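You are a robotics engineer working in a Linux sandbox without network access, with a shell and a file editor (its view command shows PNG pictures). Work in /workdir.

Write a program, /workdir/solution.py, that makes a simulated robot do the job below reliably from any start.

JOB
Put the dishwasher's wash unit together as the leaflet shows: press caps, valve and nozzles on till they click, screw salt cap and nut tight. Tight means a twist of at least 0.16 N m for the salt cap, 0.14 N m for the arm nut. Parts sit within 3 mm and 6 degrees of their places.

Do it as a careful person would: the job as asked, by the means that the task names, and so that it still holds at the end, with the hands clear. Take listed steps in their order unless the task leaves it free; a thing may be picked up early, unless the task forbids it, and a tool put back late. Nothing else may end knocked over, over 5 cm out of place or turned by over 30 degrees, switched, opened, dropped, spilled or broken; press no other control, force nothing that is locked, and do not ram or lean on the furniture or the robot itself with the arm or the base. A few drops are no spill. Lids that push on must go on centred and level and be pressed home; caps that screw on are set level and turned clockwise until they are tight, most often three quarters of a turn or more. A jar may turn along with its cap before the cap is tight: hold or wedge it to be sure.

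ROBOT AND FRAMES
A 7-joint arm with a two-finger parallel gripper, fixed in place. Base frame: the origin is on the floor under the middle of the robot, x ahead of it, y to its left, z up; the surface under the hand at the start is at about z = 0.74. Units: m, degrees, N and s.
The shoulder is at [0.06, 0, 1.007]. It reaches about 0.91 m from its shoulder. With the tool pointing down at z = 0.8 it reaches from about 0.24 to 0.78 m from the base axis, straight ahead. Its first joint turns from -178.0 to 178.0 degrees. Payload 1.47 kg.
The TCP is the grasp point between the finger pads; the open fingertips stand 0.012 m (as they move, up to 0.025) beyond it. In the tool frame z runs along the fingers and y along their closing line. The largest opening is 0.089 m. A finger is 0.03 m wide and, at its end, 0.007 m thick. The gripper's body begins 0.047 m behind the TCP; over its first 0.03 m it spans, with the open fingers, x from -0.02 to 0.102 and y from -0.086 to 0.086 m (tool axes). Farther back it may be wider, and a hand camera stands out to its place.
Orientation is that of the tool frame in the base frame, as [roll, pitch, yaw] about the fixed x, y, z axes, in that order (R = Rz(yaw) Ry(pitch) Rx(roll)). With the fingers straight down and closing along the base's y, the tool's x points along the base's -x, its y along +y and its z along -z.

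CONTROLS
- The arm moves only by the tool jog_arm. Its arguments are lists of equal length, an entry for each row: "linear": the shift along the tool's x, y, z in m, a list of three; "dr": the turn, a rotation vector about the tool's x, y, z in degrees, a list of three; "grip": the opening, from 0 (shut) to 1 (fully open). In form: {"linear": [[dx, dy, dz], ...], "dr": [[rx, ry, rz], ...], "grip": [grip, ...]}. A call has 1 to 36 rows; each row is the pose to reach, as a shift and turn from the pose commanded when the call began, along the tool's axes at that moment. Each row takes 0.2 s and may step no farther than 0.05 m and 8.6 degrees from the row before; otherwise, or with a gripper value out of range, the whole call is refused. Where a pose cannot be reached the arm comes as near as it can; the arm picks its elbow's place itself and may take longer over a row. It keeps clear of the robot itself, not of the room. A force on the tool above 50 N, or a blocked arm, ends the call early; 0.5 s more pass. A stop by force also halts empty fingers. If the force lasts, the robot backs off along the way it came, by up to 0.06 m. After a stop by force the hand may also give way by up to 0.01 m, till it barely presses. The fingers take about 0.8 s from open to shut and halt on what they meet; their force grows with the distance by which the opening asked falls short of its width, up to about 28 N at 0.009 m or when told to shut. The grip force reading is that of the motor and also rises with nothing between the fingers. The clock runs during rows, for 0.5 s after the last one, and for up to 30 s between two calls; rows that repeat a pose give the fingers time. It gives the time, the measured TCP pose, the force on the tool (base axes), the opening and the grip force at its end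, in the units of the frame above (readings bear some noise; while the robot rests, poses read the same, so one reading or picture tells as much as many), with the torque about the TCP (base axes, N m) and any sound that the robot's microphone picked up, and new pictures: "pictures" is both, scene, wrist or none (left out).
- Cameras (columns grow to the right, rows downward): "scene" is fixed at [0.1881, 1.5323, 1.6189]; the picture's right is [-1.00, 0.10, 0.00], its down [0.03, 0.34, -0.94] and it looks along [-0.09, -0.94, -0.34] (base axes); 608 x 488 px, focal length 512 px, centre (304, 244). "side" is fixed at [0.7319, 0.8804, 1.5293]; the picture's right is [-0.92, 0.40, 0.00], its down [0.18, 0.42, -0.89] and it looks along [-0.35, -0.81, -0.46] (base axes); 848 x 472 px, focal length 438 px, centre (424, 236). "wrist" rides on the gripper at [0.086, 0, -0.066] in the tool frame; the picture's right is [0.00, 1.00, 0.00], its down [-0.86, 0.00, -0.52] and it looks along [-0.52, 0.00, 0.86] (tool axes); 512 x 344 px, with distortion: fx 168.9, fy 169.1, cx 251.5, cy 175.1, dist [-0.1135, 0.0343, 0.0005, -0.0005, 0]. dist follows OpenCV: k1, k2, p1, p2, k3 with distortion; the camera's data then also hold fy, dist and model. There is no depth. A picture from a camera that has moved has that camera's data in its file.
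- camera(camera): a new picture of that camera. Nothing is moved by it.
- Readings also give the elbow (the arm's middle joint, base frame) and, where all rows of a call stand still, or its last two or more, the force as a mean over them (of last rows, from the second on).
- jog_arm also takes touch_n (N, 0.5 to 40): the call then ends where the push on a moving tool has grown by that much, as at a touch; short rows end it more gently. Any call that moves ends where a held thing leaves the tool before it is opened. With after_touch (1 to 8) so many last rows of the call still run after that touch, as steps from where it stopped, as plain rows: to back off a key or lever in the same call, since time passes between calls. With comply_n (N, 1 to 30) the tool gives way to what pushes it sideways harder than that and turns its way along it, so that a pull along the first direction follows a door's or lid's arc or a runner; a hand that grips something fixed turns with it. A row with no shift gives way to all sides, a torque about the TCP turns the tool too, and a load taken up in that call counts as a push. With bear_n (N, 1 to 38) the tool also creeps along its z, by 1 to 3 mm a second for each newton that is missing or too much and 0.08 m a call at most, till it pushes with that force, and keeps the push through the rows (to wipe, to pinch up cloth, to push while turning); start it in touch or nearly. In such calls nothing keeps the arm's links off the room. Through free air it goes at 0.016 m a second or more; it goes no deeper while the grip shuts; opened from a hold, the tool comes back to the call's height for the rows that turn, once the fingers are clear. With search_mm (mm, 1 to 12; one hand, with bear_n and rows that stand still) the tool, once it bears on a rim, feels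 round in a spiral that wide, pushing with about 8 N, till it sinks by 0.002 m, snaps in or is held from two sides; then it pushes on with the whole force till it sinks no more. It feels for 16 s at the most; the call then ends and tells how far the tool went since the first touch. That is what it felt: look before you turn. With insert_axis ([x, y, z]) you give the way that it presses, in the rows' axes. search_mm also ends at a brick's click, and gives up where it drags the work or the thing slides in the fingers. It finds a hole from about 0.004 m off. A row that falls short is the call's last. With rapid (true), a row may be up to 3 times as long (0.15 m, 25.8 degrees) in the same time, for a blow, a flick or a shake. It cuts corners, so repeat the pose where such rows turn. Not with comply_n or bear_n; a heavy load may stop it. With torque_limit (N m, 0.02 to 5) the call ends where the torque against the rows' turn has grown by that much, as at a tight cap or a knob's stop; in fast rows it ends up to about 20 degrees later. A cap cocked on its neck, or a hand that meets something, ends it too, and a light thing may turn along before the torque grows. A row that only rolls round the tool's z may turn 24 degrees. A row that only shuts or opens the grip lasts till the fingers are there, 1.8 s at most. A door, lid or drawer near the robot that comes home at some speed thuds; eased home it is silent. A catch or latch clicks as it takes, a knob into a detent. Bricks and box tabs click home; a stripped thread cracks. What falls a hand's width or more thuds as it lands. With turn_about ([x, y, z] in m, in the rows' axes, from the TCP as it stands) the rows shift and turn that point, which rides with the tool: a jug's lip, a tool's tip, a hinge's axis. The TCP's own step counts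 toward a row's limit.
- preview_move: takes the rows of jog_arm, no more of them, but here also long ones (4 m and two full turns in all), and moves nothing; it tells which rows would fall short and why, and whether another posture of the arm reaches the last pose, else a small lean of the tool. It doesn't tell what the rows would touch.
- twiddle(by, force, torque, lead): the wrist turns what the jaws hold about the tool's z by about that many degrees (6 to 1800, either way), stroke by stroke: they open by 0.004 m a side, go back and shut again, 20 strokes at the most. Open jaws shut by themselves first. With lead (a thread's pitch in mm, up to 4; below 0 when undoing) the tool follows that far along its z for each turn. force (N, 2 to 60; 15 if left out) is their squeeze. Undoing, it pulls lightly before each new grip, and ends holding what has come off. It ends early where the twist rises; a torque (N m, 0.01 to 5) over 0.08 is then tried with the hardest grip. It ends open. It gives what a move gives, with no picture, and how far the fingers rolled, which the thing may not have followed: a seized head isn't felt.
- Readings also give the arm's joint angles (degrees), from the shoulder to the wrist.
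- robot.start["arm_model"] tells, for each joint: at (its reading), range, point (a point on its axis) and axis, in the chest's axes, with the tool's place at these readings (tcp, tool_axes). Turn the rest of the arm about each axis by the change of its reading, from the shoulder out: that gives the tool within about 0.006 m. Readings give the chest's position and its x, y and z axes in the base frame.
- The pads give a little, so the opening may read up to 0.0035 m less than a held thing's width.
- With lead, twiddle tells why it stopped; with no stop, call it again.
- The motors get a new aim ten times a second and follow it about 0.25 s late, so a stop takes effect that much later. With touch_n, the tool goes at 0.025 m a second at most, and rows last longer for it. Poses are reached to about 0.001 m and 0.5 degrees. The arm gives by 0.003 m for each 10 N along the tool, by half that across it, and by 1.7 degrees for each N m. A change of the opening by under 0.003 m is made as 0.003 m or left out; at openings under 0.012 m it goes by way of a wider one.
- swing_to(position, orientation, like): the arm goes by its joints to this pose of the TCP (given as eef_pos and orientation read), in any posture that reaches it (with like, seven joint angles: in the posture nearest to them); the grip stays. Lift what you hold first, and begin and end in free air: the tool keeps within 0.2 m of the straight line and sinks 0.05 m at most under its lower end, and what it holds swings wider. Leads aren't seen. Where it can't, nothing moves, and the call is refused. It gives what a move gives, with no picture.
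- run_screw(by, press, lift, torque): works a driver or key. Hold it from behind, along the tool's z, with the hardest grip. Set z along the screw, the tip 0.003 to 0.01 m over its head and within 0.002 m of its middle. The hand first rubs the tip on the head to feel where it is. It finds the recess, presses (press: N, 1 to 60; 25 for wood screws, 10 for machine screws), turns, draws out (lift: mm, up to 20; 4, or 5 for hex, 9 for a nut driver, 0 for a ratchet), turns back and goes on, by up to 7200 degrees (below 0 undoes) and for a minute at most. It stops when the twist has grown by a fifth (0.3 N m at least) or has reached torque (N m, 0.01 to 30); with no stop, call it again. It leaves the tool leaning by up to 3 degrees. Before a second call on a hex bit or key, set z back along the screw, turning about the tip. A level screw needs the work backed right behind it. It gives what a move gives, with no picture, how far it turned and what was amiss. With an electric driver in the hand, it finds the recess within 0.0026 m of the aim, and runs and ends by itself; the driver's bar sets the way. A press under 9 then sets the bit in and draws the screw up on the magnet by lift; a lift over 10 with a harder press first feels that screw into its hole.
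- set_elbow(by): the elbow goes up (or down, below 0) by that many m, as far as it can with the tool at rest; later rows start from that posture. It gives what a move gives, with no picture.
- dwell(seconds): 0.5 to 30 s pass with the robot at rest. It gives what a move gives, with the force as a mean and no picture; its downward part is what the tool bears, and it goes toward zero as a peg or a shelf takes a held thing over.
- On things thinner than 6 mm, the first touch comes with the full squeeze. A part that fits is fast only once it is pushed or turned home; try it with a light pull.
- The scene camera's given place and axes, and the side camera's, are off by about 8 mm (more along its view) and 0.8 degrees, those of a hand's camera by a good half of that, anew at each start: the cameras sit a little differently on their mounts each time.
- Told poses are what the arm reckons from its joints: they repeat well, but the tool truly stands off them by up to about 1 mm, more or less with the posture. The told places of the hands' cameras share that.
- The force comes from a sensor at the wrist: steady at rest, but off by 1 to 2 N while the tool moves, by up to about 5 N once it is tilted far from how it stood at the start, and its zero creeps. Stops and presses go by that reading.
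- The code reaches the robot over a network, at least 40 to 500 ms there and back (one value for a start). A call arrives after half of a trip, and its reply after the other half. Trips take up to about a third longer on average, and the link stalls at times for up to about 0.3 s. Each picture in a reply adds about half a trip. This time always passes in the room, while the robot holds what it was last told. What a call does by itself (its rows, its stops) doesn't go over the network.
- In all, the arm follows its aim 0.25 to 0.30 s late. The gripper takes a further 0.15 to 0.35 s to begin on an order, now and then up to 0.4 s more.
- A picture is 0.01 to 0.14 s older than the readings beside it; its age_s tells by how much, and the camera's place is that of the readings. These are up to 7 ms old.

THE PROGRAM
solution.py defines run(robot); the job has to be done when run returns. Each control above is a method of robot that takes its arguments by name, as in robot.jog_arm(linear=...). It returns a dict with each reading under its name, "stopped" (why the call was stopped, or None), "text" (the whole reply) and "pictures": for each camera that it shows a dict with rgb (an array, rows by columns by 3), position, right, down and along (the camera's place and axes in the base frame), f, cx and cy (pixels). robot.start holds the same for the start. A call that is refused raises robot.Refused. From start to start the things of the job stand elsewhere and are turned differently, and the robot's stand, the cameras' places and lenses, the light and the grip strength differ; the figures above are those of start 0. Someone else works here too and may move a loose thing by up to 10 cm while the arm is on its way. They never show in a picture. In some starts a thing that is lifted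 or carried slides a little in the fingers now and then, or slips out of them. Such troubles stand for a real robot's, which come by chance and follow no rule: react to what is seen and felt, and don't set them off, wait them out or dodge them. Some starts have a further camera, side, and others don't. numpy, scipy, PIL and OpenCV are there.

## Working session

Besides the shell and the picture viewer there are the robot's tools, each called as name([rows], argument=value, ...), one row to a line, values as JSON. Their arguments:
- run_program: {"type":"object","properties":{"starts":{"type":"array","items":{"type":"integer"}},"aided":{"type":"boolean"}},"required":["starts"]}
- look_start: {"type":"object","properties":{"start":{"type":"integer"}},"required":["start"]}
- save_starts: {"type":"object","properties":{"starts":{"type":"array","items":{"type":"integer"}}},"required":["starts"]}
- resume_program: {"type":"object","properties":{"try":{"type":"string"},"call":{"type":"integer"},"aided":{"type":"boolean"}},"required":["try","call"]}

Start 0 reads:
time: 0.0
eef_pos: [0.2491, -0.3489, 1.0494]
orientation: [-180.0, 0.0, 180.0]
wrist_force: [0.0, 0.0, 0.0]
wrist_torque: [0.0, 0.0, 0.0]
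grip_width: 0.0888
grip_force: 0.1
joint angles: [-60.3, -15.9, -1.0, 119.8, -0.3, 76.1, 118.7]
elbow: [0.0442, 0.0261, 1.303]
chest position: [-0.0001, 0.0001, 1.007]
chest axes: [[1.0, -0.0004, 0.0], [0.0004, 1.0, 0.0], [0.0, 0.0, 1.0]]
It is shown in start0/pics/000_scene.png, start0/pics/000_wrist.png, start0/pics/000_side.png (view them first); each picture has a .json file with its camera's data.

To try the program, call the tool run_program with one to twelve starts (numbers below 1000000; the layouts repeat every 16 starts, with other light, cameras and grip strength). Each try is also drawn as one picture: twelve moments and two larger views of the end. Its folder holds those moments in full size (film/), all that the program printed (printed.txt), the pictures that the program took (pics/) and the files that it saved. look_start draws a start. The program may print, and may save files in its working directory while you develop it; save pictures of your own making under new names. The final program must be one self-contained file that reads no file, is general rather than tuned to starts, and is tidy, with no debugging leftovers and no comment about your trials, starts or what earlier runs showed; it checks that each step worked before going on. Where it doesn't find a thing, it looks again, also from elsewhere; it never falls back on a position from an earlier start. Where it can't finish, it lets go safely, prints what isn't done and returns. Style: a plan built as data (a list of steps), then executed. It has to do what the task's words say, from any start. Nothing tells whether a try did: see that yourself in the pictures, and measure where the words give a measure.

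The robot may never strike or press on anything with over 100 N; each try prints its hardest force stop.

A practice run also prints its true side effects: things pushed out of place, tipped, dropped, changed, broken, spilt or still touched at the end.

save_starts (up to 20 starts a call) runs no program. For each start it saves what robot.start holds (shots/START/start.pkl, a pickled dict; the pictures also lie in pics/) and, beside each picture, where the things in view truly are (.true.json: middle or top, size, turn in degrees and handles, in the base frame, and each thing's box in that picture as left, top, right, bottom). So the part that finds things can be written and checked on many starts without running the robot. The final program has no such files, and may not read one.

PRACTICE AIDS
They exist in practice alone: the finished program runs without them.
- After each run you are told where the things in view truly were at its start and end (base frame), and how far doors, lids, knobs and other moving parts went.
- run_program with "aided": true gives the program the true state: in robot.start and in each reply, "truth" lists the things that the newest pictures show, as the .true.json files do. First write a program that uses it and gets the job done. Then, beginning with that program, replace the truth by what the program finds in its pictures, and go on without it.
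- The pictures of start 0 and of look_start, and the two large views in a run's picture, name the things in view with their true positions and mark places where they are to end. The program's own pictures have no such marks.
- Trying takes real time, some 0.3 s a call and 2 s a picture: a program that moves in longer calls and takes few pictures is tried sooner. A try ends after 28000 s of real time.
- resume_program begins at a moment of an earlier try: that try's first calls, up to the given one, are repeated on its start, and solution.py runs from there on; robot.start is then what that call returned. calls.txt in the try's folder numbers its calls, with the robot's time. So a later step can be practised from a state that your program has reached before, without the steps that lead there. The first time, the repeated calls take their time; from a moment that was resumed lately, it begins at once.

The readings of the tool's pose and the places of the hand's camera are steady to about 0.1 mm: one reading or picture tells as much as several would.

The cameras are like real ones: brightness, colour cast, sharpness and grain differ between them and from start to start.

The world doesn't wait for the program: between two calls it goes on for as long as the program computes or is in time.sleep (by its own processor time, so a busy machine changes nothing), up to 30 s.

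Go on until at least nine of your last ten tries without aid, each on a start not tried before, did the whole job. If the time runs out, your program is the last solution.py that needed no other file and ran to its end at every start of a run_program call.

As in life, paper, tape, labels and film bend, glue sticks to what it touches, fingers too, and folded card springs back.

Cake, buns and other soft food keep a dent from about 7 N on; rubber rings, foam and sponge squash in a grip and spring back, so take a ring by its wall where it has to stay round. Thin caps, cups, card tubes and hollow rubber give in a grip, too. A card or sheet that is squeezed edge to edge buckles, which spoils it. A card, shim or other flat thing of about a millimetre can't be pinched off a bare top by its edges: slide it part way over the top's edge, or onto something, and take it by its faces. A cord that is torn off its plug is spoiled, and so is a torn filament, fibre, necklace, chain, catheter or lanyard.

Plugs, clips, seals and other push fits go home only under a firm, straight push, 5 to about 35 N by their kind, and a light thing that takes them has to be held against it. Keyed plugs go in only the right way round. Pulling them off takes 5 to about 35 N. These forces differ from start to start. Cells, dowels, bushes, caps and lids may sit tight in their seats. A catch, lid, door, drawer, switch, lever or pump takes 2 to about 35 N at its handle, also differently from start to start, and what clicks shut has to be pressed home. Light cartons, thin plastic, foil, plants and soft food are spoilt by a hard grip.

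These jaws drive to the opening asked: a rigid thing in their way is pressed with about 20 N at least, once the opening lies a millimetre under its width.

```bash
cd /workdir; ls -laR . | head -50; for f in start0/pics/*.json; do echo $f; cat $f; echo; done
```

```text
.:
total 16
drwxr-xr-x  4 agent agent 4096 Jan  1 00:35 .
drwxr-xr-x 22 root  root  4096 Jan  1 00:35 ..
drwxr-xr-x  2 agent agent 4096 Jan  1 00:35 pics
drwxr-xr-x  3 agent agent 4096 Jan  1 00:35 start0

./pics:
total 8
drwxr-xr-x 2 agent agent 4096 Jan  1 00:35 .
drwxr-xr-x 4 agent agent 4096 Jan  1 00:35 ..

./start0:
total 12
drwxr-xr-x 3 agent agent 4096 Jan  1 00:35 .
drwxr-xr-x 4 agent agent 4096 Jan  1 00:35 ..
drwxr-xr-x 2 agent agent 4096 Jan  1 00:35 pics

./start0/pics:
total 1488
drwxr-xr-x 2 agent agent   4096 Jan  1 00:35 .
drwxr-xr-x 3 agent agent   4096 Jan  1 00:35 ..
-rw-r--r-- 1 agent agent    198 Jan  1  1970 000_scene.json
-rw-r--r-- 1 agent agent 522897 Jan  1  1970 000_scene.png
-rw-r--r-- 1 agent agent    198 Jan  1  1970 000_side.json
-rw-r--r-- 1 agent agent 706099 Jan  1  1970 000_side.png
-rw-r--r-- 1 agent agent    277 Jan  1  1970 000_wrist.json
-rw-r--r-- 1 agent agent 267239 Jan  1  1970 000_wrist.png
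start0/pics/000_scene.json
{"position": [0.1881, 1.5323, 1.6189], "right": [-0.9954, 0.0959, 0.0], "down": [0.0329, 0.3411, -0.9395], "along": [-0.0901, -0.9351, -0.3427], "f": 512.5, "cx": 304.0, "cy": 244.0, "age_s": 0.068}
start0/pics/000_side.json
{"position": [0.7319, 0.8804, 1.5293], "right": [-0.9169, 0.3991, 0.0], "down": [0.1837, 0.4222, -0.8877], "along": [-0.3543, -0.8139, -0.4604], "f": 438.0, "cx": 424.0, "cy": 236.0, "age_s": 0.082}
start0/pics/000_wrist.json
{"position": [0.1634, -0.3486, 1.1148], "right": [0.0004, 1.0, -0.0002], "down": [0.8558, -0.0002, 0.5174], "along": [0.5174, -0.0004, -0.8558], "f": 168.9, "cx": 251.5, "cy": 175.1, "fy": 169.1, "dist": [-0.1135, 0.0343, 0.0005, -0.0005, 0], "model": "radial", "age_s": 0.078}
```

View /workdir/start0/pics/000_scene.png

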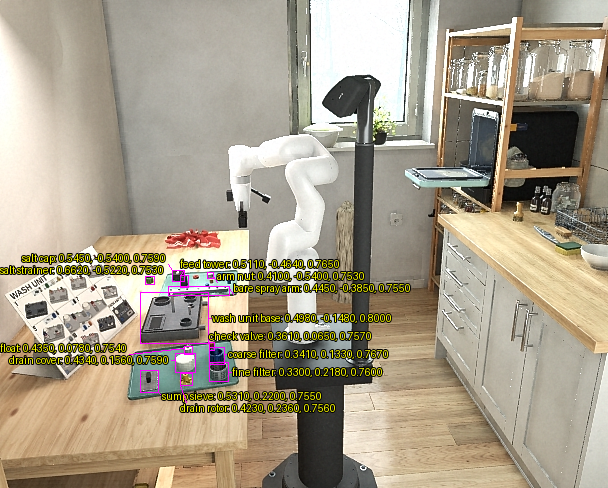

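View /workdir/start0/pics/000_wrist.png

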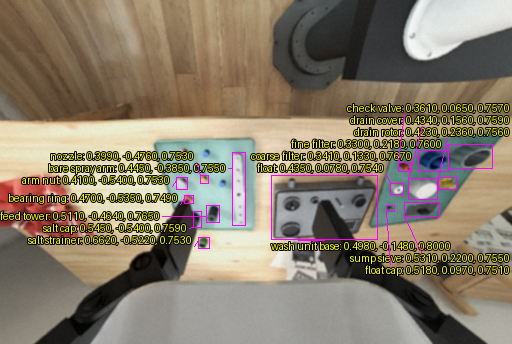

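View /workdir/start0/pics/000_side.png

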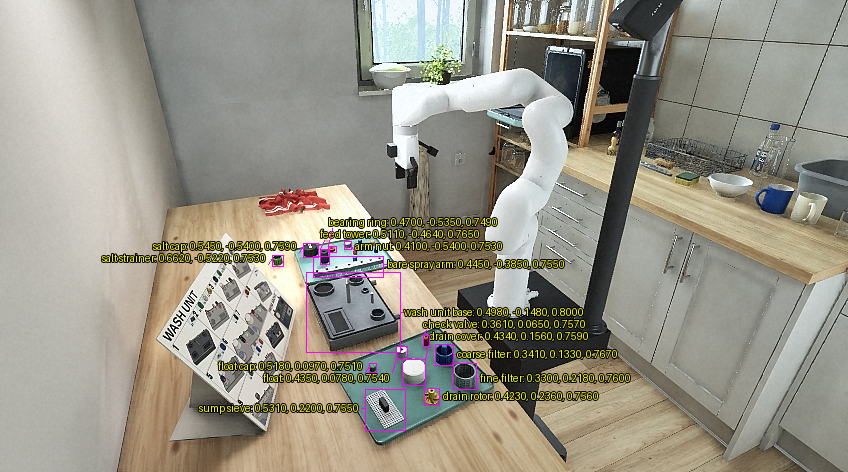

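save_starts(starts=[0,1,2,3,4,5,6,7,8,9,10,11,12,13,14,15])

```text
shots/0: start.pkl, pics/000_scene.true.json, pics/000_wrist.true.json, pics/000_side.true.json
shots/1: start.pkl, pics/000_scene.true.json, pics/000_wrist.true.json, pics/000_side.true.json
shots/2: start.pkl, pics/000_scene.true.json, pics/000_wrist.true.json, pics/000_side.true.json
shots/3: start.pkl, pics/000_scene.true.json, pics/000_wrist.true.json, pics/000_side.true.json
shots/4: start.pkl, pics/000_scene.true.json, pics/000_wrist.true.json, pics/000_side.true.json
shots/5: start.pkl, pics/000_scene.true.json, pics/000_wrist.true.json, pics/000_side.true.json
shots/6: start.pkl, pics/000_scene.true.json, pics/000_wrist.true.json, pics/000_side.true.json
shots/7: start.pkl, pics/000_scene.true.json, pics/000_wrist.true.json, pics/000_side.true.json
shots/8: start.pkl, pics/000_scene.true.json, pics/000_wrist.true.json, pics/000_side.true.json
shots/9: start.pkl, pics/000_scene.true.json, pics/000_wrist.true.json, pics/000_side.true.json
shots/10: start.pkl, pics/000_scene.true.json, pics/000_wrist.true.json, pics/000_side.true.json
shots/11: start.pkl, pics/000_scene.true.json, pics/000_wrist.true.json, pics/000_side.true.json
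shots/12: start.pkl, pics/000_scene.true.json, pics/000_wrist.true.json, pics/000_side.true.json
shots/13: start.pkl, pics/000_scene.true.json, pics/000_wrist.true.json, pics/000_side.true.json
shots/14: start.pkl, pics/000_scene.true.json, pics/000_wrist.true.json, pics/000_side.true.json
shots/15: start.pkl, pics/000_scene.true.json, pics/000_wrist.true.json, pics/000_side.true.json
```

```bash
cd /workdir; ls -R shots | head -30; cat shots/0/pics/*wrist*.true.json; nproc; free -g; python -c "import cv2,scipy,numpy,sys;print(cv2.__version__,scipy.__version__,numpy.__version__,sys.version)"; pip list 2>/dev/null; which gcc g++ cc
```

```text
shots:
0
1
10
11
12
13
14
15
2
3
4
5
6
7
8
9

shots/0:
pics
start.pkl

shots/0/pics:
000_scene.json
000_scene.png
000_scene.true.json
000_side.json
000_side.png
000_side.true.json
000_wrist.json
{"time_s": 0.0, "things": [{"name": "wash unit base", "centre": [0.498, -0.148, 0.8], "size": [0.28, 0.21, 0.119], "yaw": 92.0, "tilt": 0, "foot_top_z": [0.74, 0.859], "box": [271, 175, 377, 239]}, {"name": "fine filter", "centre": [0.33, 0.218, 0.76], "size": [0.053, 0.053, 0.032], "yaw": -82.0, "tilt": 0, "foot_top_z": [0.744, 0.776], "box": [448, 144, 492, 168]}, {"name": "coarse filter", "centre": [0.341, 0.133, 0.767], "size": [0.045, 0.045, 0.046], "yaw": -82.0, "tilt": 0, "foot_top_z": [0.744, 0.79], "box": [418, 150, 448, 171]}, {"name": "sump sieve", "centre": [0.531, 0.22, 0.755], "size": [0.1, 0.048, 0.022], "yaw": -82.0, "tilt": 0, "foot_top_z": [0.744, 0.766], "box": [404, 202, 439, 216]}, {"name": "drain rotor", "centre": [0.423, 0.236, 0.756], "size": [0.036, 0.036, 0.025], "yaw": -82.0, "tilt": 0, "foot_top_z": [0.744, 0.769], "box": [438, 177, 456, 189]}, {"name": "float", "centre": [0.435, 0.078, 0.754], "size": [0.026, 0.026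, 0.02], "yaw": -82.0, "tilt": 0, "foot_top_z": [0.744, 0.764], "box": [390, 183, 403, 194]}, {"name": "salt strainer", "centre": [0.662, -0.522, 0.753], "size": [0.032, 0.032, 0.026], "yaw": 114.0, "tilt": 0, "foot_top_z": [0.74, 0.766], "box": [198, 237, 209, 248]}, {"name": "feed tower", "centre": [0.511, -0.464, 0.765], "size": [0.03, 0.03, 0.042], "yaw": 85.0, "tilt": 0, "foot_top_z": [0.744, 0.786], "box": [206, 205, 219, 222]}, {"name": "bearing ring", "centre": [0.47, -0.535, 0.749], "size": [0.026, 0.026, 0.01], "yaw": -90.0, "tilt": 0, "foot_top_z": [0.744, 0.754], "box": [184, 195, 193, 203]}, {"name": "bare spray arm", "centre": [0.445, -0.385, 0.755], "size": [0.24, 0.036, 0.023], "yaw": 0.0, "tilt": 0, "foot_top_z": [0.744, 0.767], "box": [232, 152, 245, 225]}, {"name": "drain cover", "centre": [0.434, 0.156, 0.759], "size": [0.056, 0.056, 0.031], "yaw": -82.0, "tilt": 0, "foot_top_z": [0.744, 0.775], "box": [408, 178, 437, 199]}, {"name": "check valve", "centre": [0.361, 0.065, 0.757], "size": [0.016, 0.016, 0.026], "yaw": -82.0, "tilt": 0, "foot_top_z": [0.744, 0.77], "box": [398, 162, 411, 171]}, {"name": "float cap", "centre": [0.518, 0.097, 0.751], "size": [0.016, 0.016, 0.015], "yaw": -82.0, "tilt": 0, "foot_top_z": [0.744, 0.759], "box": [386, 205, 394, 211]}, {"name": "salt cap", "centre": [0.545, -0.54, 0.759], "size": [0.052, 0.052, 0.031], "yaw": -90.0, "tilt": 0, "foot_top_z": [0.744, 0.775], "box": [193, 211, 201, 227]}, {"name": "arm nut", "centre": [0.41, -0.54, 0.753], "size": [0.028, 0.028, 0.018], "yaw": -90.0, "tilt": 0, "foot_top_z": [0.744, 0.762], "box": [176, 177, 187, 189]}, {"name": "nozzle", "centre": [0.399, -0.476, 0.753], "size": [0.016, 0.016, 0.018], "yaw": 31.0, "tilt": 0, "foot_top_z": [0.744, 0.762], "box": [200, 175, 208,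 183]}]}2
               total        used        free      shared  buff/cache   available
Mem:               3           0           3           0           0           3
Swap:              0           0           0
4.12.0 1.16.1 2.3.5 3.13.15 (main, Aug  5 2026, 12:25:43) [GCC 15.3.0]which: no gcc in (/usr/local/sbin:/usr/local/bin:/usr/sbin:/usr/bin:/sbin:/bin)
which: no g++ in (/usr/local/sbin:/usr/local/bin:/usr/sbin:/usr/bin:/sbin:/bin)
which: no cc in (/usr/local/sbin:/usr/local/bin:/usr/sbin:/usr/bin:/sbin:/bin)
```

```bash
cd /workdir; cat > show_true.py <<'E'
import json,glob,sys
for s in range(16):
    d={}
    for f in glob.glob(f'shots/{s}/pics/*.true.json'):
        j=json.load(open(f))
        for t in j['things']:
            d[(t['name'],tuple(t['centre']))]=t
    print('---',s)
    for k in sorted(d):
        t=d[k]; print(f"{t['name']:18s}",t['centre'],t['size'],t['yaw'],t['tilt'],t['foot_top_z'],{a:b for a,b in t.items() if a not in('name','centre','size','yaw','tilt','foot_top_z','box')} or '')
E
python show_true.py | head -150; python - <<'E'
import pickle
d=pickle.load(open('/workdir/shots/0/start.pkl','rb'))
for k,v in d.items():
    if k!='pictures': print(k,v)
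print({k:{a:(b if a!='rgb' else b.shape) for a,b in v.items()} for k,v in d['pictures'].items()})
E
```

```text
--- 0
arm nut            [0.41, -0.54, 0.753] [0.028, 0.028, 0.018] -90.0 0 [0.744, 0.762] 
bare spray arm     [0.445, -0.385, 0.755] [0.24, 0.036, 0.023] 0.0 0 [0.744, 0.767] 
bearing ring       [0.47, -0.535, 0.749] [0.026, 0.026, 0.01] -90.0 0 [0.744, 0.754] 
check valve        [0.361, 0.065, 0.757] [0.016, 0.016, 0.026] -82.0 0 [0.744, 0.77] 
coarse filter      [0.341, 0.133, 0.767] [0.045, 0.045, 0.046] -82.0 0 [0.744, 0.79] 
drain cover        [0.434, 0.156, 0.759] [0.056, 0.056, 0.031] -82.0 0 [0.744, 0.775] 
drain rotor        [0.423, 0.236, 0.756] [0.036, 0.036, 0.025] -82.0 0 [0.744, 0.769] 
feed tower         [0.511, -0.464, 0.765] [0.03, 0.03, 0.042] 85.0 0 [0.744, 0.786] 
fine filter        [0.33, 0.218, 0.76] [0.053, 0.053, 0.032] -82.0 0 [0.744, 0.776] 
float              [0.435, 0.078, 0.754] [0.026, 0.026, 0.02] -82.0 0 [0.744, 0.764] 
float cap          [0.518, 0.097, 0.751] [0.016, 0.016, 0.015] -82.0 0 [0.744, 0.759] 
nozzle             [0.399, -0.476, 0.753] [0.016, 0.016, 0.018] 31.0 0 [0.744, 0.762] 
salt cap           [0.545, -0.54, 0.759] [0.052, 0.052, 0.031] -90.0 0 [0.744, 0.775] 
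salt strainer      [0.662, -0.522, 0.753] [0.032, 0.032, 0.026] 114.0 0 [0.74, 0.766] 
sump sieve         [0.531, 0.22, 0.755] [0.1, 0.048, 0.022] -82.0 0 [0.744, 0.766] 
wash unit base     [0.498, -0.148, 0.8] [0.28, 0.21, 0.119] 92.0 0 [0.74, 0.859] 
--- 1
arm nut            [0.601, 0.12, 0.753] [0.028, 0.028, 0.018] -45.0 0 [0.744, 0.762] 
bare spray arm     [0.516, 0.255, 0.755] [0.24, 0.036, 0.023] 45.0 0 [0.744, 0.767] 
bearing ring       [0.64, 0.166, 0.749] [0.026, 0.026, 0.01] -45.0 0 [0.744, 0.754] 
check valve        [0.109, 0.57, 0.757] [0.016, 0.016, 0.026] -39.0 0 [0.744, 0.77] 
coarse filter      [0.048, 0.607, 0.767] [0.045, 0.045, 0.046] -39.0 0 [0.744, 0.79] 
drain cover        [0.1, 0.687, 0.759] [0.056, 0.056, 0.031] -39.0 0 [0.744, 0.775] 
drain rotor        [0.038, 0.737, 0.756] [0.036, 0.036, 0.025] -39.0 0 [0.744, 0.769] 
feed tower         [0.556, 0.413, 0.761] [0.03, 0.03, 0.042] 27.0 0 [0.74, 0.782] 
fine filter        [-0.018, 0.661, 0.76] [0.053, 0.053, 0.032] -39.0 0 [0.744, 0.776] 
float              [0.155, 0.63, 0.754] [0.026, 0.026, 0.02] -39.0 0 [0.744, 0.764] 
float cap          [0.202, 0.701, 0.751] [0.016, 0.016, 0.015] -39.0 0 [0.744, 0.759] 
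nozzle             [0.585, 0.17, 0.753] [0.016, 0.016, 0.018] -152.0 0 [0.744, 0.762] 
salt cap           [0.685, 0.24, 0.759] [0.052, 0.052, 0.031] 66.0 0 [0.744, 0.775] 
salt strainer      [0.749, 0.317, 0.753] [0.032, 0.032, 0.026] 162.0 0 [0.74, 0.766] 
sump sieve         [0.128, 0.8, 0.755] [0.1, 0.048, 0.022] -39.0 0 [0.744, 0.766] 
wash unit base     [0.366, 0.468, 0.8] [0.28, 0.21, 0.119] -128.0 0 [0.74, 0.859] 
--- 2
arm nut            [0.707, 0.085, 0.753] [0.028, 0.028, 0.018] -45.0 0 [0.744, 0.762] 
bare spray arm     [0.622, 0.219, 0.755] [0.24, 0.036, 0.023] 45.0 0 [0.744, 0.767] 
bearing ring       [0.728, 0.144, 0.749] [0.026, 0.026, 0.01] -131.0 0 [0.744, 0.754] 
check valve        [0.259, 0.482, 0.757] [0.016, 0.016, 0.026] -33.0 0 [0.744, 0.77] 
coarse filter      [0.195, 0.512, 0.767] [0.045, 0.045, 0.046] -33.0 0 [0.744, 0.79] 
drain cover        [0.237, 0.597, 0.759] [0.056, 0.056, 0.031] -33.0 0 [0.744, 0.775] 
drain rotor        [0.17, 0.64, 0.756] [0.036, 0.036, 0.025] -33.0 0 [0.744, 0.769] 
feed tower         [0.693, 0.191, 0.765] [0.03, 0.03, 0.042] -45.0 0 [0.744, 0.786] 
fine filter        [0.123, 0.557, 0.76] [0.053, 0.053, 0.032] -33.0 0 [0.744, 0.776] 
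float              [0.298, 0.547, 0.754] [0.026, 0.026, 0.02] -33.0 0 [0.744, 0.764] 
float cap          [0.337, 0.623, 0.751] [0.016, 0.016, 0.015] -33.0 0 [0.744, 0.759] 
nozzle             [0.658, 0.141, 0.753] [0.016, 0.016, 0.018] -45.0 0 [0.744, 0.762] 
salt cap           [0.803, 0.18, 0.759] [0.052, 0.052, 0.031] -45.0 0 [0.744, 0.775] 
salt strainer      [0.738, 0.229, 0.757] [0.032, 0.032, 0.026] -86.0 0 [0.744, 0.77] 
sump sieve         [0.252, 0.713, 0.755] [0.1, 0.048, 0.022] -33.0 0 [0.744, 0.766] 
wash unit base     [0.446, 0.346, 0.8] [0.28, 0.21, 0.119] -121.0 0 [0.74, 0.859] 
--- 3
arm nut            [0.672, 0.12, 0.753] [0.028, 0.028, 0.018] -45.0 0 [0.744, 0.762] 
bare spray arm     [0.587, 0.255, 0.755] [0.24, 0.036, 0.023] 45.0 0 [0.744, 0.767] 
bearing ring       [0.711, 0.166, 0.749] [0.026, 0.026, 0.01] -45.0 0 [0.744, 0.754] 
check valve        [0.194, 0.52, 0.757] [0.016, 0.016, 0.026] -45.0 0 [0.744, 0.77] 
coarse filter      [0.138, 0.562, 0.767] [0.045, 0.045, 0.046] -45.0 0 [0.744, 0.79] 
drain cover        [0.198, 0.636, 0.759] [0.056, 0.056, 0.031] -45.0 0 [0.744, 0.775] 
drain rotor        [0.141, 0.693, 0.756] [0.036, 0.036, 0.025] -45.0 0 [0.744, 0.769] 
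feed tower         [0.658, 0.226, 0.765] [0.03, 0.03, 0.042] -45.0 0 [0.744, 0.786] 
fine filter        [0.078, 0.622, 0.76] [0.053, 0.053, 0.032] -45.0 0 [0.744, 0.776] 
float              [0.246, 0.574, 0.754] [0.026, 0.026, 0.02] -45.0 0 [0.744, 0.764] 
float cap          [0.3, 0.64, 0.751] [0.016, 0.016, 0.015] -45.0 0 [0.744, 0.759] 
nozzle             [0.626, 0.191, 0.753] [0.016, 0.016, 0.018] 123.0 0 [0.744, 0.762] 
salt cap           [0.767, 0.216, 0.759] [0.052, 0.052, 0.031] -45.0 0 [0.744, 0.775] 
salt strainer      [0.786, 0.352, 0.753] [0.032, 0.032, 0.026] 111.0 0 [0.74, 0.766] 
sump sieve         [0.237, 0.746, 0.755] [0.1, 0.048, 0.022] -45.0 0 [0.744, 0.766] 
wash unit base     [0.395, 0.393, 0.8] [0.28, 0.21, 0.119] 116.0 0 [0.74, 0.859] 
--- 4
arm nut            [0.672, -0.021, 0.753] [0.028, 0.028, 0.018] -45.0 0 [0.744, 0.762] 
bare spray arm     [0.587, 0.113, 0.755] [0.24, 0.036, 0.023] 45.0 0 [0.744, 0.767] 
bearing ring       [0.612, -0.029, 0.749] [0.026, 0.026, 0.01] -144.0 0 [0.744, 0.754] 
check valve        [0.236, 0.414, 0.757] [0.016, 0.016, 0.026] -28.0 0 [0.744, 0.77] 
coarse filter      [0.17, 0.438, 0.767] [0.045, 0.045, 0.046] -28.0 0 [0.744, 0.79] 
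drain cover        [0.205, 0.527, 0.759] [0.056, 0.056, 0.031] -28.0 0 [0.744, 0.775] 
drain rotor        [0.134, 0.564, 0.756] [0.036, 0.036, 0.025] -28.0 0 [0.744, 0.769] 
feed tower         [0.724, 0.119, 0.765] [0.03, 0.03, 0.042] 41.0 0 [0.744, 0.786] 
fine filter        [0.094, 0.478, 0.76] [0.053, 0.053, 0.032] -28.0 0 [0.744, 0.776] 
float              [0.269, 0.481, 0.754] [0.026, 0.026, 0.02] -28.0 0 [0.744, 0.764] 
float cap          [0.302, 0.56, 0.751] [0.016, 0.016, 0.015] -28.0 0 [0.744, 0.759] 
nozzle             [0.578, 0.01, 0.753] [0.016, 0.016, 0.018] 56.0 0 [0.744, 0.762] 
salt cap           [0.767, 0.074, 0.759] [0.052, 0.052, 0.031] -45.0 0 [0.744, 0.775] 
salt strainer      [0.782, 0.215, 0.753] [0.032, 0.032, 0.026] 61.0 0 [0.74, 0.766] 
sump sieve         [0.21, 0.643, 0.755] [0.1, 0.048, 0.022] -28.0 0 [0.744, 0.766] 
wash unit base     [0.43, 0.289, 0.8] [0.28, 0.21, 0.119] -123.0 0 [0.74, 0.859] 
--- 5
arm nut            [0.655, -0.017, 0.753] [0.028, 0.028, 0.018] 160.0 0 [0.744, 0.762] 
bare spray arm     [0.587, 0.113, 0.755] [0.24, 0.036, 0.023] 45.0 0 [0.744, 0.767] 
bearing ring       [0.54, 0.154, 0.745] [0.026, 0.026, 0.01] 41.0 0 [0.74, 0.75] 
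check valve        [0.205, 0.392, 0.757] [0.016, 0.016, 0.026] -41.0 0 [0.744, 0.77] 
coarse filter      [0.145, 0.431, 0.767] [0.045, 0.045, 0.046] -41.0 0 [0.744, 0.79] 
drain cover        [0.2, 0.509, 0.759] [0.056, 0.056, 0.031] -41.0 0 [0.744, 0.775] 
drain rotor        [0.14, 0.562, 0.756] [0.036, 0.036, 0.025] -41.0 0 [0.744, 0.769] 
feed tower         [0.648, 0.259, 0.761] [0.03, 0.03, 0.042] 27.0 0 [0.74, 0.782] 
fine filter        [0.081, 0.487, 0.76] [0.053, 0.053, 0.032] -41.0 0 [0.744, 0.776] 
float              [0.252, 0.45, 0.754] [0.026, 0.026, 0.02] -41.0 0 [0.744, 0.764] 
float cap          [0.302, 0.52, 0.751] [0.016, 0.016, 0.015] -41.0 0 [0.744, 0.759] 
nozzle             [0.641, 0.035, 0.753] [0.016, 0.016, 0.018] -23.0 0 [0.744, 0.762] 
salt cap           [0.712, 0.12, 0.759] [0.052, 0.052, 0.031] -155.0 0 [0.744, 0.775] 
salt strainer      [0.789, 0.22, 0.753] [0.032, 0.032, 0.026] -31.0 0 [0.74, 0.766] 
sump sieve         [0.231, 0.621, 0.755] [0.1, 0.048, 0.022] -41.0 0 [0.744, 0.766] 
wash unit base     [0.419, 0.288, 0.8] [0.28, 0.21, 0.119] 139.0 0 [0.74, 0.859] 
--- 6
arm nut            [0.672, 0.12, 0.753] [0.028, 0.028, 0.018] -45.0 0 [0.744, 0.762] 
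bare spray arm     [0.587, 0.255, 0.755] [0.24, 0.036, 0.023] 45.0 0 [0.744, 0.767] 
bearing ring       [0.711, 0.166, 0.749] [0.026, 0.026, 0.01] -45.0 0 [0.744, 0.754] 
check valve        [0.217, 0.531, 0.757] [0.016, 0.016, 0.026] -38.0 0 [0.744, 0.77] 
coarse filter      [0.156, 0.566, 0.767] [0.045, 0.045, 0.046] -38.0 0 [0.744, 0.79] 
drain cover        [0.206, 0.647, 0.759] [0.056, 0.056, 0.031] -38.0 0 [0.744, 0.775] 
drain rotor        [0.142, 0.696, 0.756] [0.036, 0.036, 0.025] -38.0 0 [0.744, 0.769] 
feed tower         [0.658, 0.226, 0.765] [0.03, 0.03, 0.042] -45.0 0 [0.744, 0.786] 
fine filter        [0.088, 0.617, 0.76] [0.053, 0.053, 0.032] -38.0 0 [0.744, 0.776] 
float              [0.261, 0.591, 0.754] [0.026, 0.026, 0.02] -38.0 0 [0.744, 0.764] 
nozzle             [0.576, 0.159, 0.753] [0.016, 0.016, 0.018] -45.0 0 [0.744, 0.762] 
nozzle             [0.613, 0.206, 0.753] [0.016, 0.016, 0.018] 60.0 0 [0.744, 0.762] 
salt cap           [0.817, 0.332, 0.755] [0.052, 0.052, 0.031] -101.0 0 [0.74, 0.771] 
salt strainer      [0.714, 0.283, 0.757] [0.032, 0.032, 0.026] -112.0 0 [0.744, 0.77] 
sump sieve         [0.23, 0.761, 0.755] [0.1, 0.048, 0.022] -38.0 0 [0.744, 0.766] 
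wash unit base     [0.433, 0.425, 0.8] [0.28, 0.21, 0.119] -159.0 0 [0.74, 0.859] 
--- 7
arm nut            [0.707, 0.085, 0.753] [0.028, 0.028, 0.018] -45.0 0 [0.744, 0.762] 
bare spray arm     [0.622, 0.219, 0.755] [0.24, 0.036, 0.023] 45.0 0 [0.744, 0.767] 
bearing ring       [0.717, 0.142, 0.749] [0.026, 0.026, 0.01] -44.0 0 [0.744, 0.754] 
check valve        [0.24, 0.484, 0.757] [0.016, 0.016, 0.026] -41.0 0 [0.744, 0.77] 
coarse filter      [0.181, 0.522, 0.767] [0.045, 0.045, 0.046] -41.0 0 [0.744, 0.79] 
drain cover        [0.236, 0.6, 0.759] [0.056, 0.056, 0.031] -41.0 0 [0.744, 0.775] 
drain rotor        [0.175, 0.653, 0.756] [0.036, 0.036, 0.025] -41.0 0 [0.744, 0.769] 
feed tower         [0.754, 0.243, 0.765] [0.03, 0.03, 0.042] 136.0 0 [0.744, 0.786] 
fine filter        [0.117, 0.578, 0.76] [0.053, 0.053, 0.032] -41.0 0 [0.744, 0.776] 
float              [0.288, 0.542, 0.754] [0.026, 0.026, 0.02] -41.0 0 [0.744, 0.764] 
float cap          [0.338, 0.611, 0.751] [0.016, 0.016, 0.015] -41.0 0 [0.744, 0.759] 
parts tray         [0.235, 0.608, 0.746] [0.25, 0.31, 0.012] -41.0 0 [0.74, 0.752] 
salt cap           [0.803, 0.18, 0.759] [0.052, 0.052, 0.031] -45.0 0 [0.744, 0.775] 
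salt strainer      [0.852, 0.295, 0.753] [0.032, 0.032, 0.026] 78.0 0 [0.74, 0.766] 
sump sieve         [0.267, 0.712, 0.755] [0.1, 0.048, 0.022] -41.0 0 [0.744, 0.766] 
wash unit base     [0.481, 0.409, 0.8] [0.28, 0.21, 0.119] -108.0 0 [0.74, 0.859] 
--- 8
arm nut            [0.707, 0.014, 0.753] [0.028, 0.028, 0.018] -45.0 0 [0.744, 0.762] 
bare spray arm     [0.622, 0.149, 0.755] [0.24, 0.036, 0.023] 45.0 0 [0.744, 0.767] 
bearing ring       [0.705, 0.089, 0.749] [0.026, 0.026, 0.01] 0.0 0 [0.744, 0.754] 
check valve        [0.254, 0.409, 0.757] [0.016, 0.016, 0.026] -41.0 0 [0.744, 0.77] 
coarse filter      [0.194, 0.447, 0.767] [0.045, 0.045, 0.046] -41.0 0 [0.744, 0.79] 
drain cover        [0.248, 0.525, 0.759] [0.056, 0.056, 0.031] -41.0 0 [0.744, 0.775] 
drain rotor        [0.187, 0.577, 0.756] [0.036, 0.036, 0.025] -41.0 0 [0.744, 0.769] 
feed tower         [0.82, 0.206, 0.761] [0.03, 0.03, 0.042] -115.0 0 [0.74, 0.782] 
fine filter        [0.129, 0.502, 0.76] [0.053, 0.053, 0.032] -41.0 0 [0.744, 0.776] 
float              [0.301, 0.467, 0.754] [0.026, 0.026, 0.02] -41.0 0 [0.744, 0.764] 
float cap          [0.35, 0.537, 0.751] [0.016, 0.016, 0.015] -41.0 0 [0.744, 0.759] 
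nozzle             [0.644, 0.069, 0.753] [0.016, 0.016, 0.018] 8.0 0 [0.744, 0.762] 
salt cap           [0.803, 0.11, 0.759] [0.052, 0.052, 0.031] -45.0 0 [0.744, 0.775] 
stopped None
text time: 0.0
eef_pos: [0.2491, -0.3489, 1.0494]
orientation: [-180.0, 0.0, 180.0]
wrist_force: [0.0, 0.0, 0.0]
wrist_torque: [0.0, 0.0, 0.0]
grip_width: 0.0888
grip_force: 0.1
joint angles: [-60.3, -15.9, -1.0, 119.8, -0.3, 76.1, 118.7]
elbow: [0.0442, 0.0261, 1.303]
chest position: [-0.0001, 0.0001, 1.007]
chest axes: [[1.0, -0.0004, 0.0], [0.0004, 1.0, 0.0], [0.0, 0.0, 1.0]]
time 0.0
eef_pos [0.2491, -0.3489, 1.0494]
orientation [-180.0, 0.0, 180.0]
wrist_force [0.0, 0.0, 0.0]
wrist_torque [0.0, 0.0, 0.0]
grip_width 0.0888
grip_force 0.1
joint angles [-60.3, -15.9, -1.0, 119.8, -0.3, 76.1, 118.7]
elbow [0.0442, 0.0261, 1.303]
chest position [-0.0001, 0.0001, 1.007]
chest axes [[1.0, -0.0004, 0.0], [0.0004, 1.0, 0.0], [0.0, 0.0, 1.0]]
arm_model {'at': [-60.33, -15.95, -1.02, 119.82, -0.27, 76.14, 118.73], 'range': [[-175.0, 175.0], [-116.0, 118.0], [-175.0, 175.0], [-3.0, 181.0], [-175.0, 175.0], [-95.0, 178.0], [-175.0, 175.0]], 'point': [[0.06, 0.0, 0.0], [0.06, 0.0, 0.0], [0.0202, 0.07, 0.2817], [0.0443, 0.0256, 0.2961], [0.2129, -0.2823, 0.2893], [0.2129, -0.2823, 0.2893], [0.2495, -0.3489, 0.1923]], 'axis': [[0.0, 0.0, 1.0], [0.8689, 0.4949, 0.0], [-0.136, 0.2388, 0.9615], [0.8773, 0.48, 0.0049], [0.467, -0.8511, -0.2398], [0.8767, 0.481, 0.0004], [0.0002, 0.0003, -1.0]], 'slides': [False, False, False, False, False, False, False], 'tcp': [0.2495, -0.3489, 0.0425], 'tool_axes': [[-1.0, -0.0004, -0.0002], [-0.0004, 1.0, 0.0003], [0.0002, 0.0003, -1.0]]}
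{'scene': {'position': array([0.1881, 1.5323, 1.6189]), 'right': array([-0.9954,  0.0959,  0.    ]), 'down': array([ 0.0329,  0.3411, -0.9395]), 'along': array([-0.0901, -0.9351, -0.3427]), 'f': 512.5, 'cx': 304.0, 'cy': 244.0, 'age_s': 0.068, 'rgb': (488, 608, 3)}, 'wrist': {'position': array([ 0.1634, -0.3486,  1.1148]), 'right': array([ 4.e-04,  1.e+00, -2.e-04]), 'down': array([ 8.558e-01, -2.000e-04,  5.174e-01]), 'along': array([ 5.174e-01, -4.000e-04, -8.558e-01]), 'f': 168.9, 'cx': 251.5, 'cy': 175.1, 'fy': 169.1, 'dist': array([-0.1135,  0.0343,  0.0005, -0.0005,  0.    ]), 'model': 'radial', 'age_s': 0.078, 'rgb': (344, 512, 3)}, 'side': {'position': array([0.7319, 0.8804, 1.5293]), 'right': array([-0.9169,  0.3991,  0.    ]), 'down': array([ 0.1837,  0.4222, -0.8877]), 'along': array([-0.3543, -0.8139, -0.4604]), 'f': 438.0, 'cx': 424.0, 'cy': 236.0, 'age_s': 0.082, 'rgb': (472, 848, 3)}}
```

```bash
cd /workdir; python show_true.py | tail -n +150 | grep -v -E "coarse|drain|float|check|sump"; python - <<'E'
import pickle,cv2,numpy as np
for s in range(16):
    d=pickle.load(open(f'/workdir/shots/{s}/start.pkl','rb'))
    w=d['pictures']['wrist']
    print(s,d['eef_pos'],d['orientation'],d['joint angles'],d['chest position'],list(d['pictures']),w['f'],w['cx'],w['cy'],w['dist'],w['rgb'].shape)
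d=pickle.load(open('/workdir/shots/0/start.pkl','rb'))
im=d['pictures']['side']['rgb'][:,:,::-1]
cv2.imwrite('pics/a.png',cv2.resize(im[220:460,140:510],None,fx=4,fy=4,interpolation=cv2.INTER_CUBIC))
im=d['pictures']['wrist']['rgb'][:,:,::-1]
cv2.imwrite('pics/b.png',cv2.resize(im,None,fx=3,fy=3,interpolation=cv2.INTER_CUBIC))
E
```

```text
salt cap           [0.803, 0.11, 0.759] [0.052, 0.052, 0.031] -45.0 0 [0.744, 0.775] 
salt strainer      [0.753, 0.166, 0.757] [0.032, 0.032, 0.026] -45.0 0 [0.744, 0.77] 
wash unit base     [0.398, 0.301, 0.8] [0.28, 0.21, 0.119] 44.0 0 [0.74, 0.859] 
--- 9
arm nut            [0.636, 0.156, 0.753] [0.028, 0.028, 0.018] -45.0 0 [0.744, 0.762] 
bare spray arm     [0.551, 0.29, 0.755] [0.24, 0.036, 0.023] 45.0 0 [0.744, 0.767] 
bearing ring       [0.675, 0.202, 0.749] [0.026, 0.026, 0.01] -45.0 0 [0.744, 0.754] 
feed tower         [0.58, 0.405, 0.761] [0.03, 0.03, 0.042] 56.0 0 [0.74, 0.782] 
fine filter        [0.025, 0.662, 0.76] [0.053, 0.053, 0.032] -36.0 0 [0.744, 0.776] 
nozzle             [0.565, 0.18, 0.753] [0.016, 0.016, 0.018] 41.0 0 [0.744, 0.762] 
nozzle             [0.612, 0.188, 0.753] [0.016, 0.016, 0.018] 46.0 0 [0.744, 0.762] 
salt cap           [0.629, 0.262, 0.759] [0.052, 0.052, 0.031] -102.0 0 [0.744, 0.775] 
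salt strainer      [0.697, 0.303, 0.757] [0.032, 0.032, 0.026] 20.0 0 [0.744, 0.77] 
wash unit base     [0.467, 0.497, 0.8] [0.28, 0.21, 0.119] 47.0 0 [0.74, 0.859] 
--- 10
arm nut            [0.672, 0.05, 0.753] [0.028, 0.028, 0.018] -45.0 0 [0.744, 0.762] 
bare spray arm     [0.587, 0.184, 0.755] [0.24, 0.036, 0.023] 45.0 0 [0.744, 0.767] 
bearing ring       [0.711, 0.096, 0.749] [0.026, 0.026, 0.01] -45.0 0 [0.744, 0.754] 
feed tower         [0.658, 0.156, 0.765] [0.03, 0.03, 0.042] -45.0 0 [0.744, 0.786] 
fine filter        [0.07, 0.542, 0.76] [0.053, 0.053, 0.032] -36.0 0 [0.744, 0.776] 
nozzle             [0.612, 0.139, 0.753] [0.016, 0.016, 0.018] -176.0 0 [0.744, 0.762] 
salt cap           [0.75, 0.146, 0.759] [0.052, 0.052, 0.031] 62.0 0 [0.744, 0.775] 
salt strainer      [0.681, 0.206, 0.757] [0.032, 0.032, 0.026] -126.0 0 [0.744, 0.77] 
wash unit base     [0.455, 0.397, 0.8] [0.28, 0.21, 0.119] 30.0 0 [0.74, 0.859] 
--- 11
arm nut            [0.672, 0.12, 0.753] [0.028, 0.028, 0.018] -45.0 0 [0.744, 0.762] 
bare spray arm     [0.587, 0.255, 0.755] [0.24, 0.036, 0.023] 45.0 0 [0.744, 0.767] 
bearing ring       [0.711, 0.166, 0.749] [0.026, 0.026, 0.01] -45.0 0 [0.744, 0.754] 
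feed tower         [0.677, 0.26, 0.765] [0.03, 0.03, 0.042] -141.0 0 [0.744, 0.786] 
fine filter        [0.102, 0.611, 0.76] [0.053, 0.053, 0.032] -47.0 0 [0.744, 0.776] 
nozzle             [0.598, 0.12, 0.753] [0.016, 0.016, 0.018] 112.0 0 [0.744, 0.762] 
salt cap           [0.767, 0.216, 0.759] [0.052, 0.052, 0.031] -45.0 0 [0.744, 0.775] 
salt strainer      [0.78, 0.347, 0.753] [0.032, 0.032, 0.026] -132.0 0 [0.74, 0.766] 
wash unit base     [0.422, 0.444, 0.8] [0.28, 0.21, 0.119] 38.0 0 [0.74, 0.859] 
--- 12
arm nut            [0.628, 0.082, 0.753] [0.028, 0.028, 0.018] 116.0 0 [0.744, 0.762] 
bare spray arm     [0.58, 0.116, 0.755] [0.24, 0.036, 0.023] 44.0 0 [0.744, 0.767] 
bearing ring       [0.702, 0.025, 0.749] [0.026, 0.026, 0.01] -46.0 0 [0.744, 0.754] 
feed tower         [0.743, 0.073, 0.765] [0.03, 0.03, 0.042] -160.0 0 [0.744, 0.786] 
fine filter        [0.059, 0.48, 0.76] [0.053, 0.053, 0.032] -37.0 0 [0.744, 0.776] 
nozzle             [0.613, 0.038, 0.753] [0.016, 0.016, 0.018] -46.0 0 [0.744, 0.762] 
salt cap           [0.838, 0.165, 0.755] [0.052, 0.052, 0.031] 167.0 0 [0.74, 0.771] 
salt strainer      [0.707, 0.161, 0.757] [0.032, 0.032, 0.026] -159.0 0 [0.744, 0.77] 
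wash unit base     [0.453, 0.303, 0.8] [0.28, 0.21, 0.119] -116.0 0 [0.74, 0.859] 
--- 13
arm nut            [0.707, 0.085, 0.753] [0.028, 0.028, 0.018] -45.0 0 [0.744, 0.762] 
bare spray arm     [0.622, 0.219, 0.755] [0.24, 0.036, 0.023] 45.0 0 [0.744, 0.767] 
bearing ring       [0.746, 0.131, 0.749] [0.026, 0.026, 0.01] -45.0 0 [0.744, 0.754] 
feed tower         [0.754, 0.236, 0.765] [0.03, 0.03, 0.042] -71.0 0 [0.744, 0.786] 
fine filter        [0.081, 0.608, 0.76] [0.053, 0.053, 0.032] -39.0 0 [0.744, 0.776] 
nozzle             [0.658, 0.142, 0.753] [0.016, 0.016, 0.018] -45.0 0 [0.744, 0.762] 
salt cap           [0.824, 0.327, 0.755] [0.052, 0.052, 0.031] -78.0 0 [0.74, 0.771] 
salt strainer      [0.637, 0.332, 0.753] [0.032, 0.032, 0.026] 113.0 0 [0.74, 0.766] 
wash unit base     [0.463, 0.426, 0.8] [0.28, 0.21, 0.119] -50.0 0 [0.74, 0.859] 
--- 14
arm nut            [0.672, 0.049, 0.753] [0.028, 0.028, 0.018] -45.0 0 [0.744, 0.762] 
bare spray arm     [0.587, 0.184, 0.755] [0.24, 0.036, 0.023] 45.0 0 [0.744, 0.767] 
bearing ring       [0.711, 0.095, 0.749] [0.026, 0.026, 0.01] -45.0 0 [0.744, 0.754] 
feed tower         [0.672, 0.139, 0.765] [0.03, 0.03, 0.042] 28.0 0 [0.744, 0.786] 
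fine filter        [0.082, 0.539, 0.76] [0.053, 0.053, 0.032] -26.0 0 [0.744, 0.776] 
nozzle             [0.564, 0.245, 0.749] [0.016, 0.016, 0.018] -148.0 0 [0.74, 0.758] 
salt cap           [0.835, 0.24, 0.755] [0.052, 0.052, 0.031] -122.0 0 [0.74, 0.771] 
salt strainer      [0.704, 0.22, 0.757] [0.032, 0.032, 0.026] 45.0 0 [0.744, 0.77] 
wash unit base     [0.378, 0.313, 0.8] [0.28, 0.21, 0.119] -44.0 0 [0.74, 0.859] 
--- 15
arm nut            [0.636, 0.014, 0.753] [0.028, 0.028, 0.018] -45.0 0 [0.744, 0.762] 
bare spray arm     [0.552, 0.149, 0.755] [0.24, 0.036, 0.023] 45.0 0 [0.744, 0.767] 
bearing ring       [0.675, 0.06, 0.749] [0.026, 0.026, 0.01] -45.0 0 [0.744, 0.754] 
feed tower         [0.654, 0.18, 0.765] [0.03, 0.03, 0.042] 48.0 0 [0.744, 0.786] 
fine filter        [0.043, 0.514, 0.76] [0.053, 0.053, 0.032] -33.0 0 [0.744, 0.776] 
nozzle             [0.61, 0.051, 0.753] [0.016, 0.016, 0.018] -59.0 0 [0.744, 0.762] 
salt cap           [0.711, 0.109, 0.759] [0.052, 0.052, 0.031] -21.0 0 [0.744, 0.775] 
salt strainer      [0.783, 0.174, 0.753] [0.032, 0.032, 0.026] 36.0 0 [0.74, 0.766] 
wash unit base     [0.402, 0.34, 0.8] [0.28, 0.21, 0.119] -159.0 0 [0.74, 0.859] 
0 [0.2491, -0.3489, 1.0494] [-180.0, 0.0, 180.0] [-60.3, -15.9, -1.0, 119.8, -0.3, 76.1, 118.7] [-0.0001, 0.0001, 1.007] ['scene', 'wrist', 'side'] 168.9 251.5 175.1 [-0.1135  0.0343  0.0005 -0.0005  0.    ] (344, 512, 3)
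1 [0.1308, 0.473, 1.0005] [-180.0, 0.0, 180.0] [80.8, 0.5, 0.7, 110.8, 0.0, 68.6, -98.5] [-0.0002, 0.0, 1.0069] ['scene', 'wrist', 'side'] 168.9 251.5 175.1 [-0.1135  0.0343  0.0005 -0.0005  0.    ] (344, 512, 3)
2 [0.4182, 0.3321, 1.0484] [-180.0, 0.0, 180.0] [41.0, 1.8, 1.9, 101.5, -0.1, 76.8, -137.1] [-0.0, 0.0001, 1.007] ['scene', 'wrist', 'side'] 168.9 251.5 175.1 [-0.1135  0.0343  0.0005 -0.0005  0.    ] (344, 512, 3)
3 [0.3248, 0.383, 1.0982] [180.0, 0.0, -180.0] [55.0, -2.2, 0.3, 97.9, 0.0, 84.3, -124.7] [0.0001, 0.0, 1.0069] ['scene', 'wrist', 'side'] 168.9 251.5 175.1 [-0.1135  0.0343  0.0005 -0.0005  0.    ] (344, 512, 3)
4 [0.4097, -0.0244, 1.0482] [179.9, 0.0, -179.9] [72.5, -51.5, -50.7, 124.7, -37.2, 93.0, -147.1] [0.0001, 0.0001, 1.007] ['scene', 'wrist', 'side'] 168.9 251.5 175.1 [-0.1135  0.0343  0.0005 -0.0005  0.    ] (344, 512, 3)
5 [0.4617, -0.0391, 1.0087] [-179.5, 0.2, 180.0] [70.2, -36.0, -60.8, 123.0, -32.1, 78.5, -158.0] [0.0001, -0.0001, 1.007] ['scene', 'wrist', 'side'] 168.9 251.5 175.1 [-0.1135  0.0343  0.0005 -0.0005  0.    ] (344, 512, 3)
6 [0.5322, -0.0431, 1.0325] [-180.0, 0.1, 180.0] [-110.1, -50.2, 73.6, 103.5, 47.6, 93.4, 139.1] [0.0001, -0.0, 1.007] ['scene', 'wrist', 'side'] 168.9 251.5 175.1 [-0.1135  0.0343  0.0005 -0.0005  0.    ] (344, 512, 3)
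7 [0.1564, 0.3813, 1.0697] [-180.0, 0.0, -180.0] [76.1, -16.6, -0.2, 117.1, -0.1, 79.5, -104.1] [-0.0001, -0.0001, 1.007] ['scene', 'wrist', 'side'] 168.9 251.5 175.1 [-0.1135  0.0343  0.0005 -0.0005  0.    ] (344, 512, 3)
8 [0.5031, 0.0874, 1.0258] [180.0, 0.0, -180.0] [98.3, -28.2, -73.0, 111.6, -27.5, 78.7, -146.7] [0.0, 0.0004, 1.0071] ['scene', 'wrist', 'side'] 168.9 251.5 175.1 [-0.1135  0.0343  0.0005 -0.0005  0.    ] (344, 512, 3)
9 [0.4411, 0.1396, 1.0366] [180.0, 0.0, -179.9] [86.7, -27.9, -54.6, 119.2, -22.9, 78.7, -139.8] [-0.0001, 0.0001, 1.0072] ['scene', 'wrist', 'side'] 168.9 251.5 175.1 [-0.1135  0.0343  0.0005 -0.0005  0.    ] (344, 512, 3)
10 [0.4453, 0.1525, 1.0142] [180.0, -0.1, -179.9] [96.6, -31.1, -61.8, 120.4, -27.8, 77.1, -134.8] [0.0, -0.0, 1.007] ['scene', 'wrist', 'side'] 168.9 251.5 175.1 [-0.1135  0.0343  0.0005 -0.0005  0.    ] (344, 512, 3)
11 [0.4677, 0.0776, 0.9976] [-180.0, 0.0, -180.0] [91.3, -36.9, -65.4, 122.0, -34.0, 77.7, -140.8] [-0.0, -0.0001, 1.007] ['scene', 'wrist', 'side'] 168.9 251.5 175.1 [-0.1135  0.0343  0.0005 -0.0005  0.    ] (344, 512, 3)
12 [0.3631, 0.147, 1.094] [-179.9, 0.1, -179.9] [87.6, -41.2, -40.8, 120.4, -25.7, 92.9, -126.8] [0.0001, -0.0001, 1.007] ['scene', 'wrist', 'side'] 168.9 251.5 175.1 [-0.1135  0.0343  0.0005 -0.0005  0.    ] (344, 512, 3)
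13 [0.448, 0.1138, 0.9982] [180.0, -0.1, -180.0] [83.3, -27.8, -57.2, 124.8, -24.2, 72.8, -143.0] [-0.0001, -0.0001, 1.007] ['scene', 'wrist', 'side'] 168.9 251.5 175.1 [-0.1135  0.0343  0.0005 -0.0005  0.    ] (344, 512, 3)
14 [0.4104, 0.3417, 1.0594] [180.0, 0.0, 179.9] [42.7, 1.9, 1.6, 99.5, -0.1, 78.6, -135.6] [0.0, 0.0001, 1.0069] ['scene', 'wrist', 'side'] 168.9 251.5 175.1 [-0.1135  0.0343  0.0005 -0.0005  0.    ] (344, 512, 3)
15 [0.4513, 0.0046, 0.9944] [-179.9, 0.1, 180.0] [80.4, -44.9, -61.7, 126.1, -39.1, 81.5, -145.6] [0.0, -0.0001, 1.0069] ['scene', 'wrist', 'side'] 168.9 251.5 175.1 [-0.1135  0.0343  0.0005 -0.0005  0.    ] (344, 512, 3)
```

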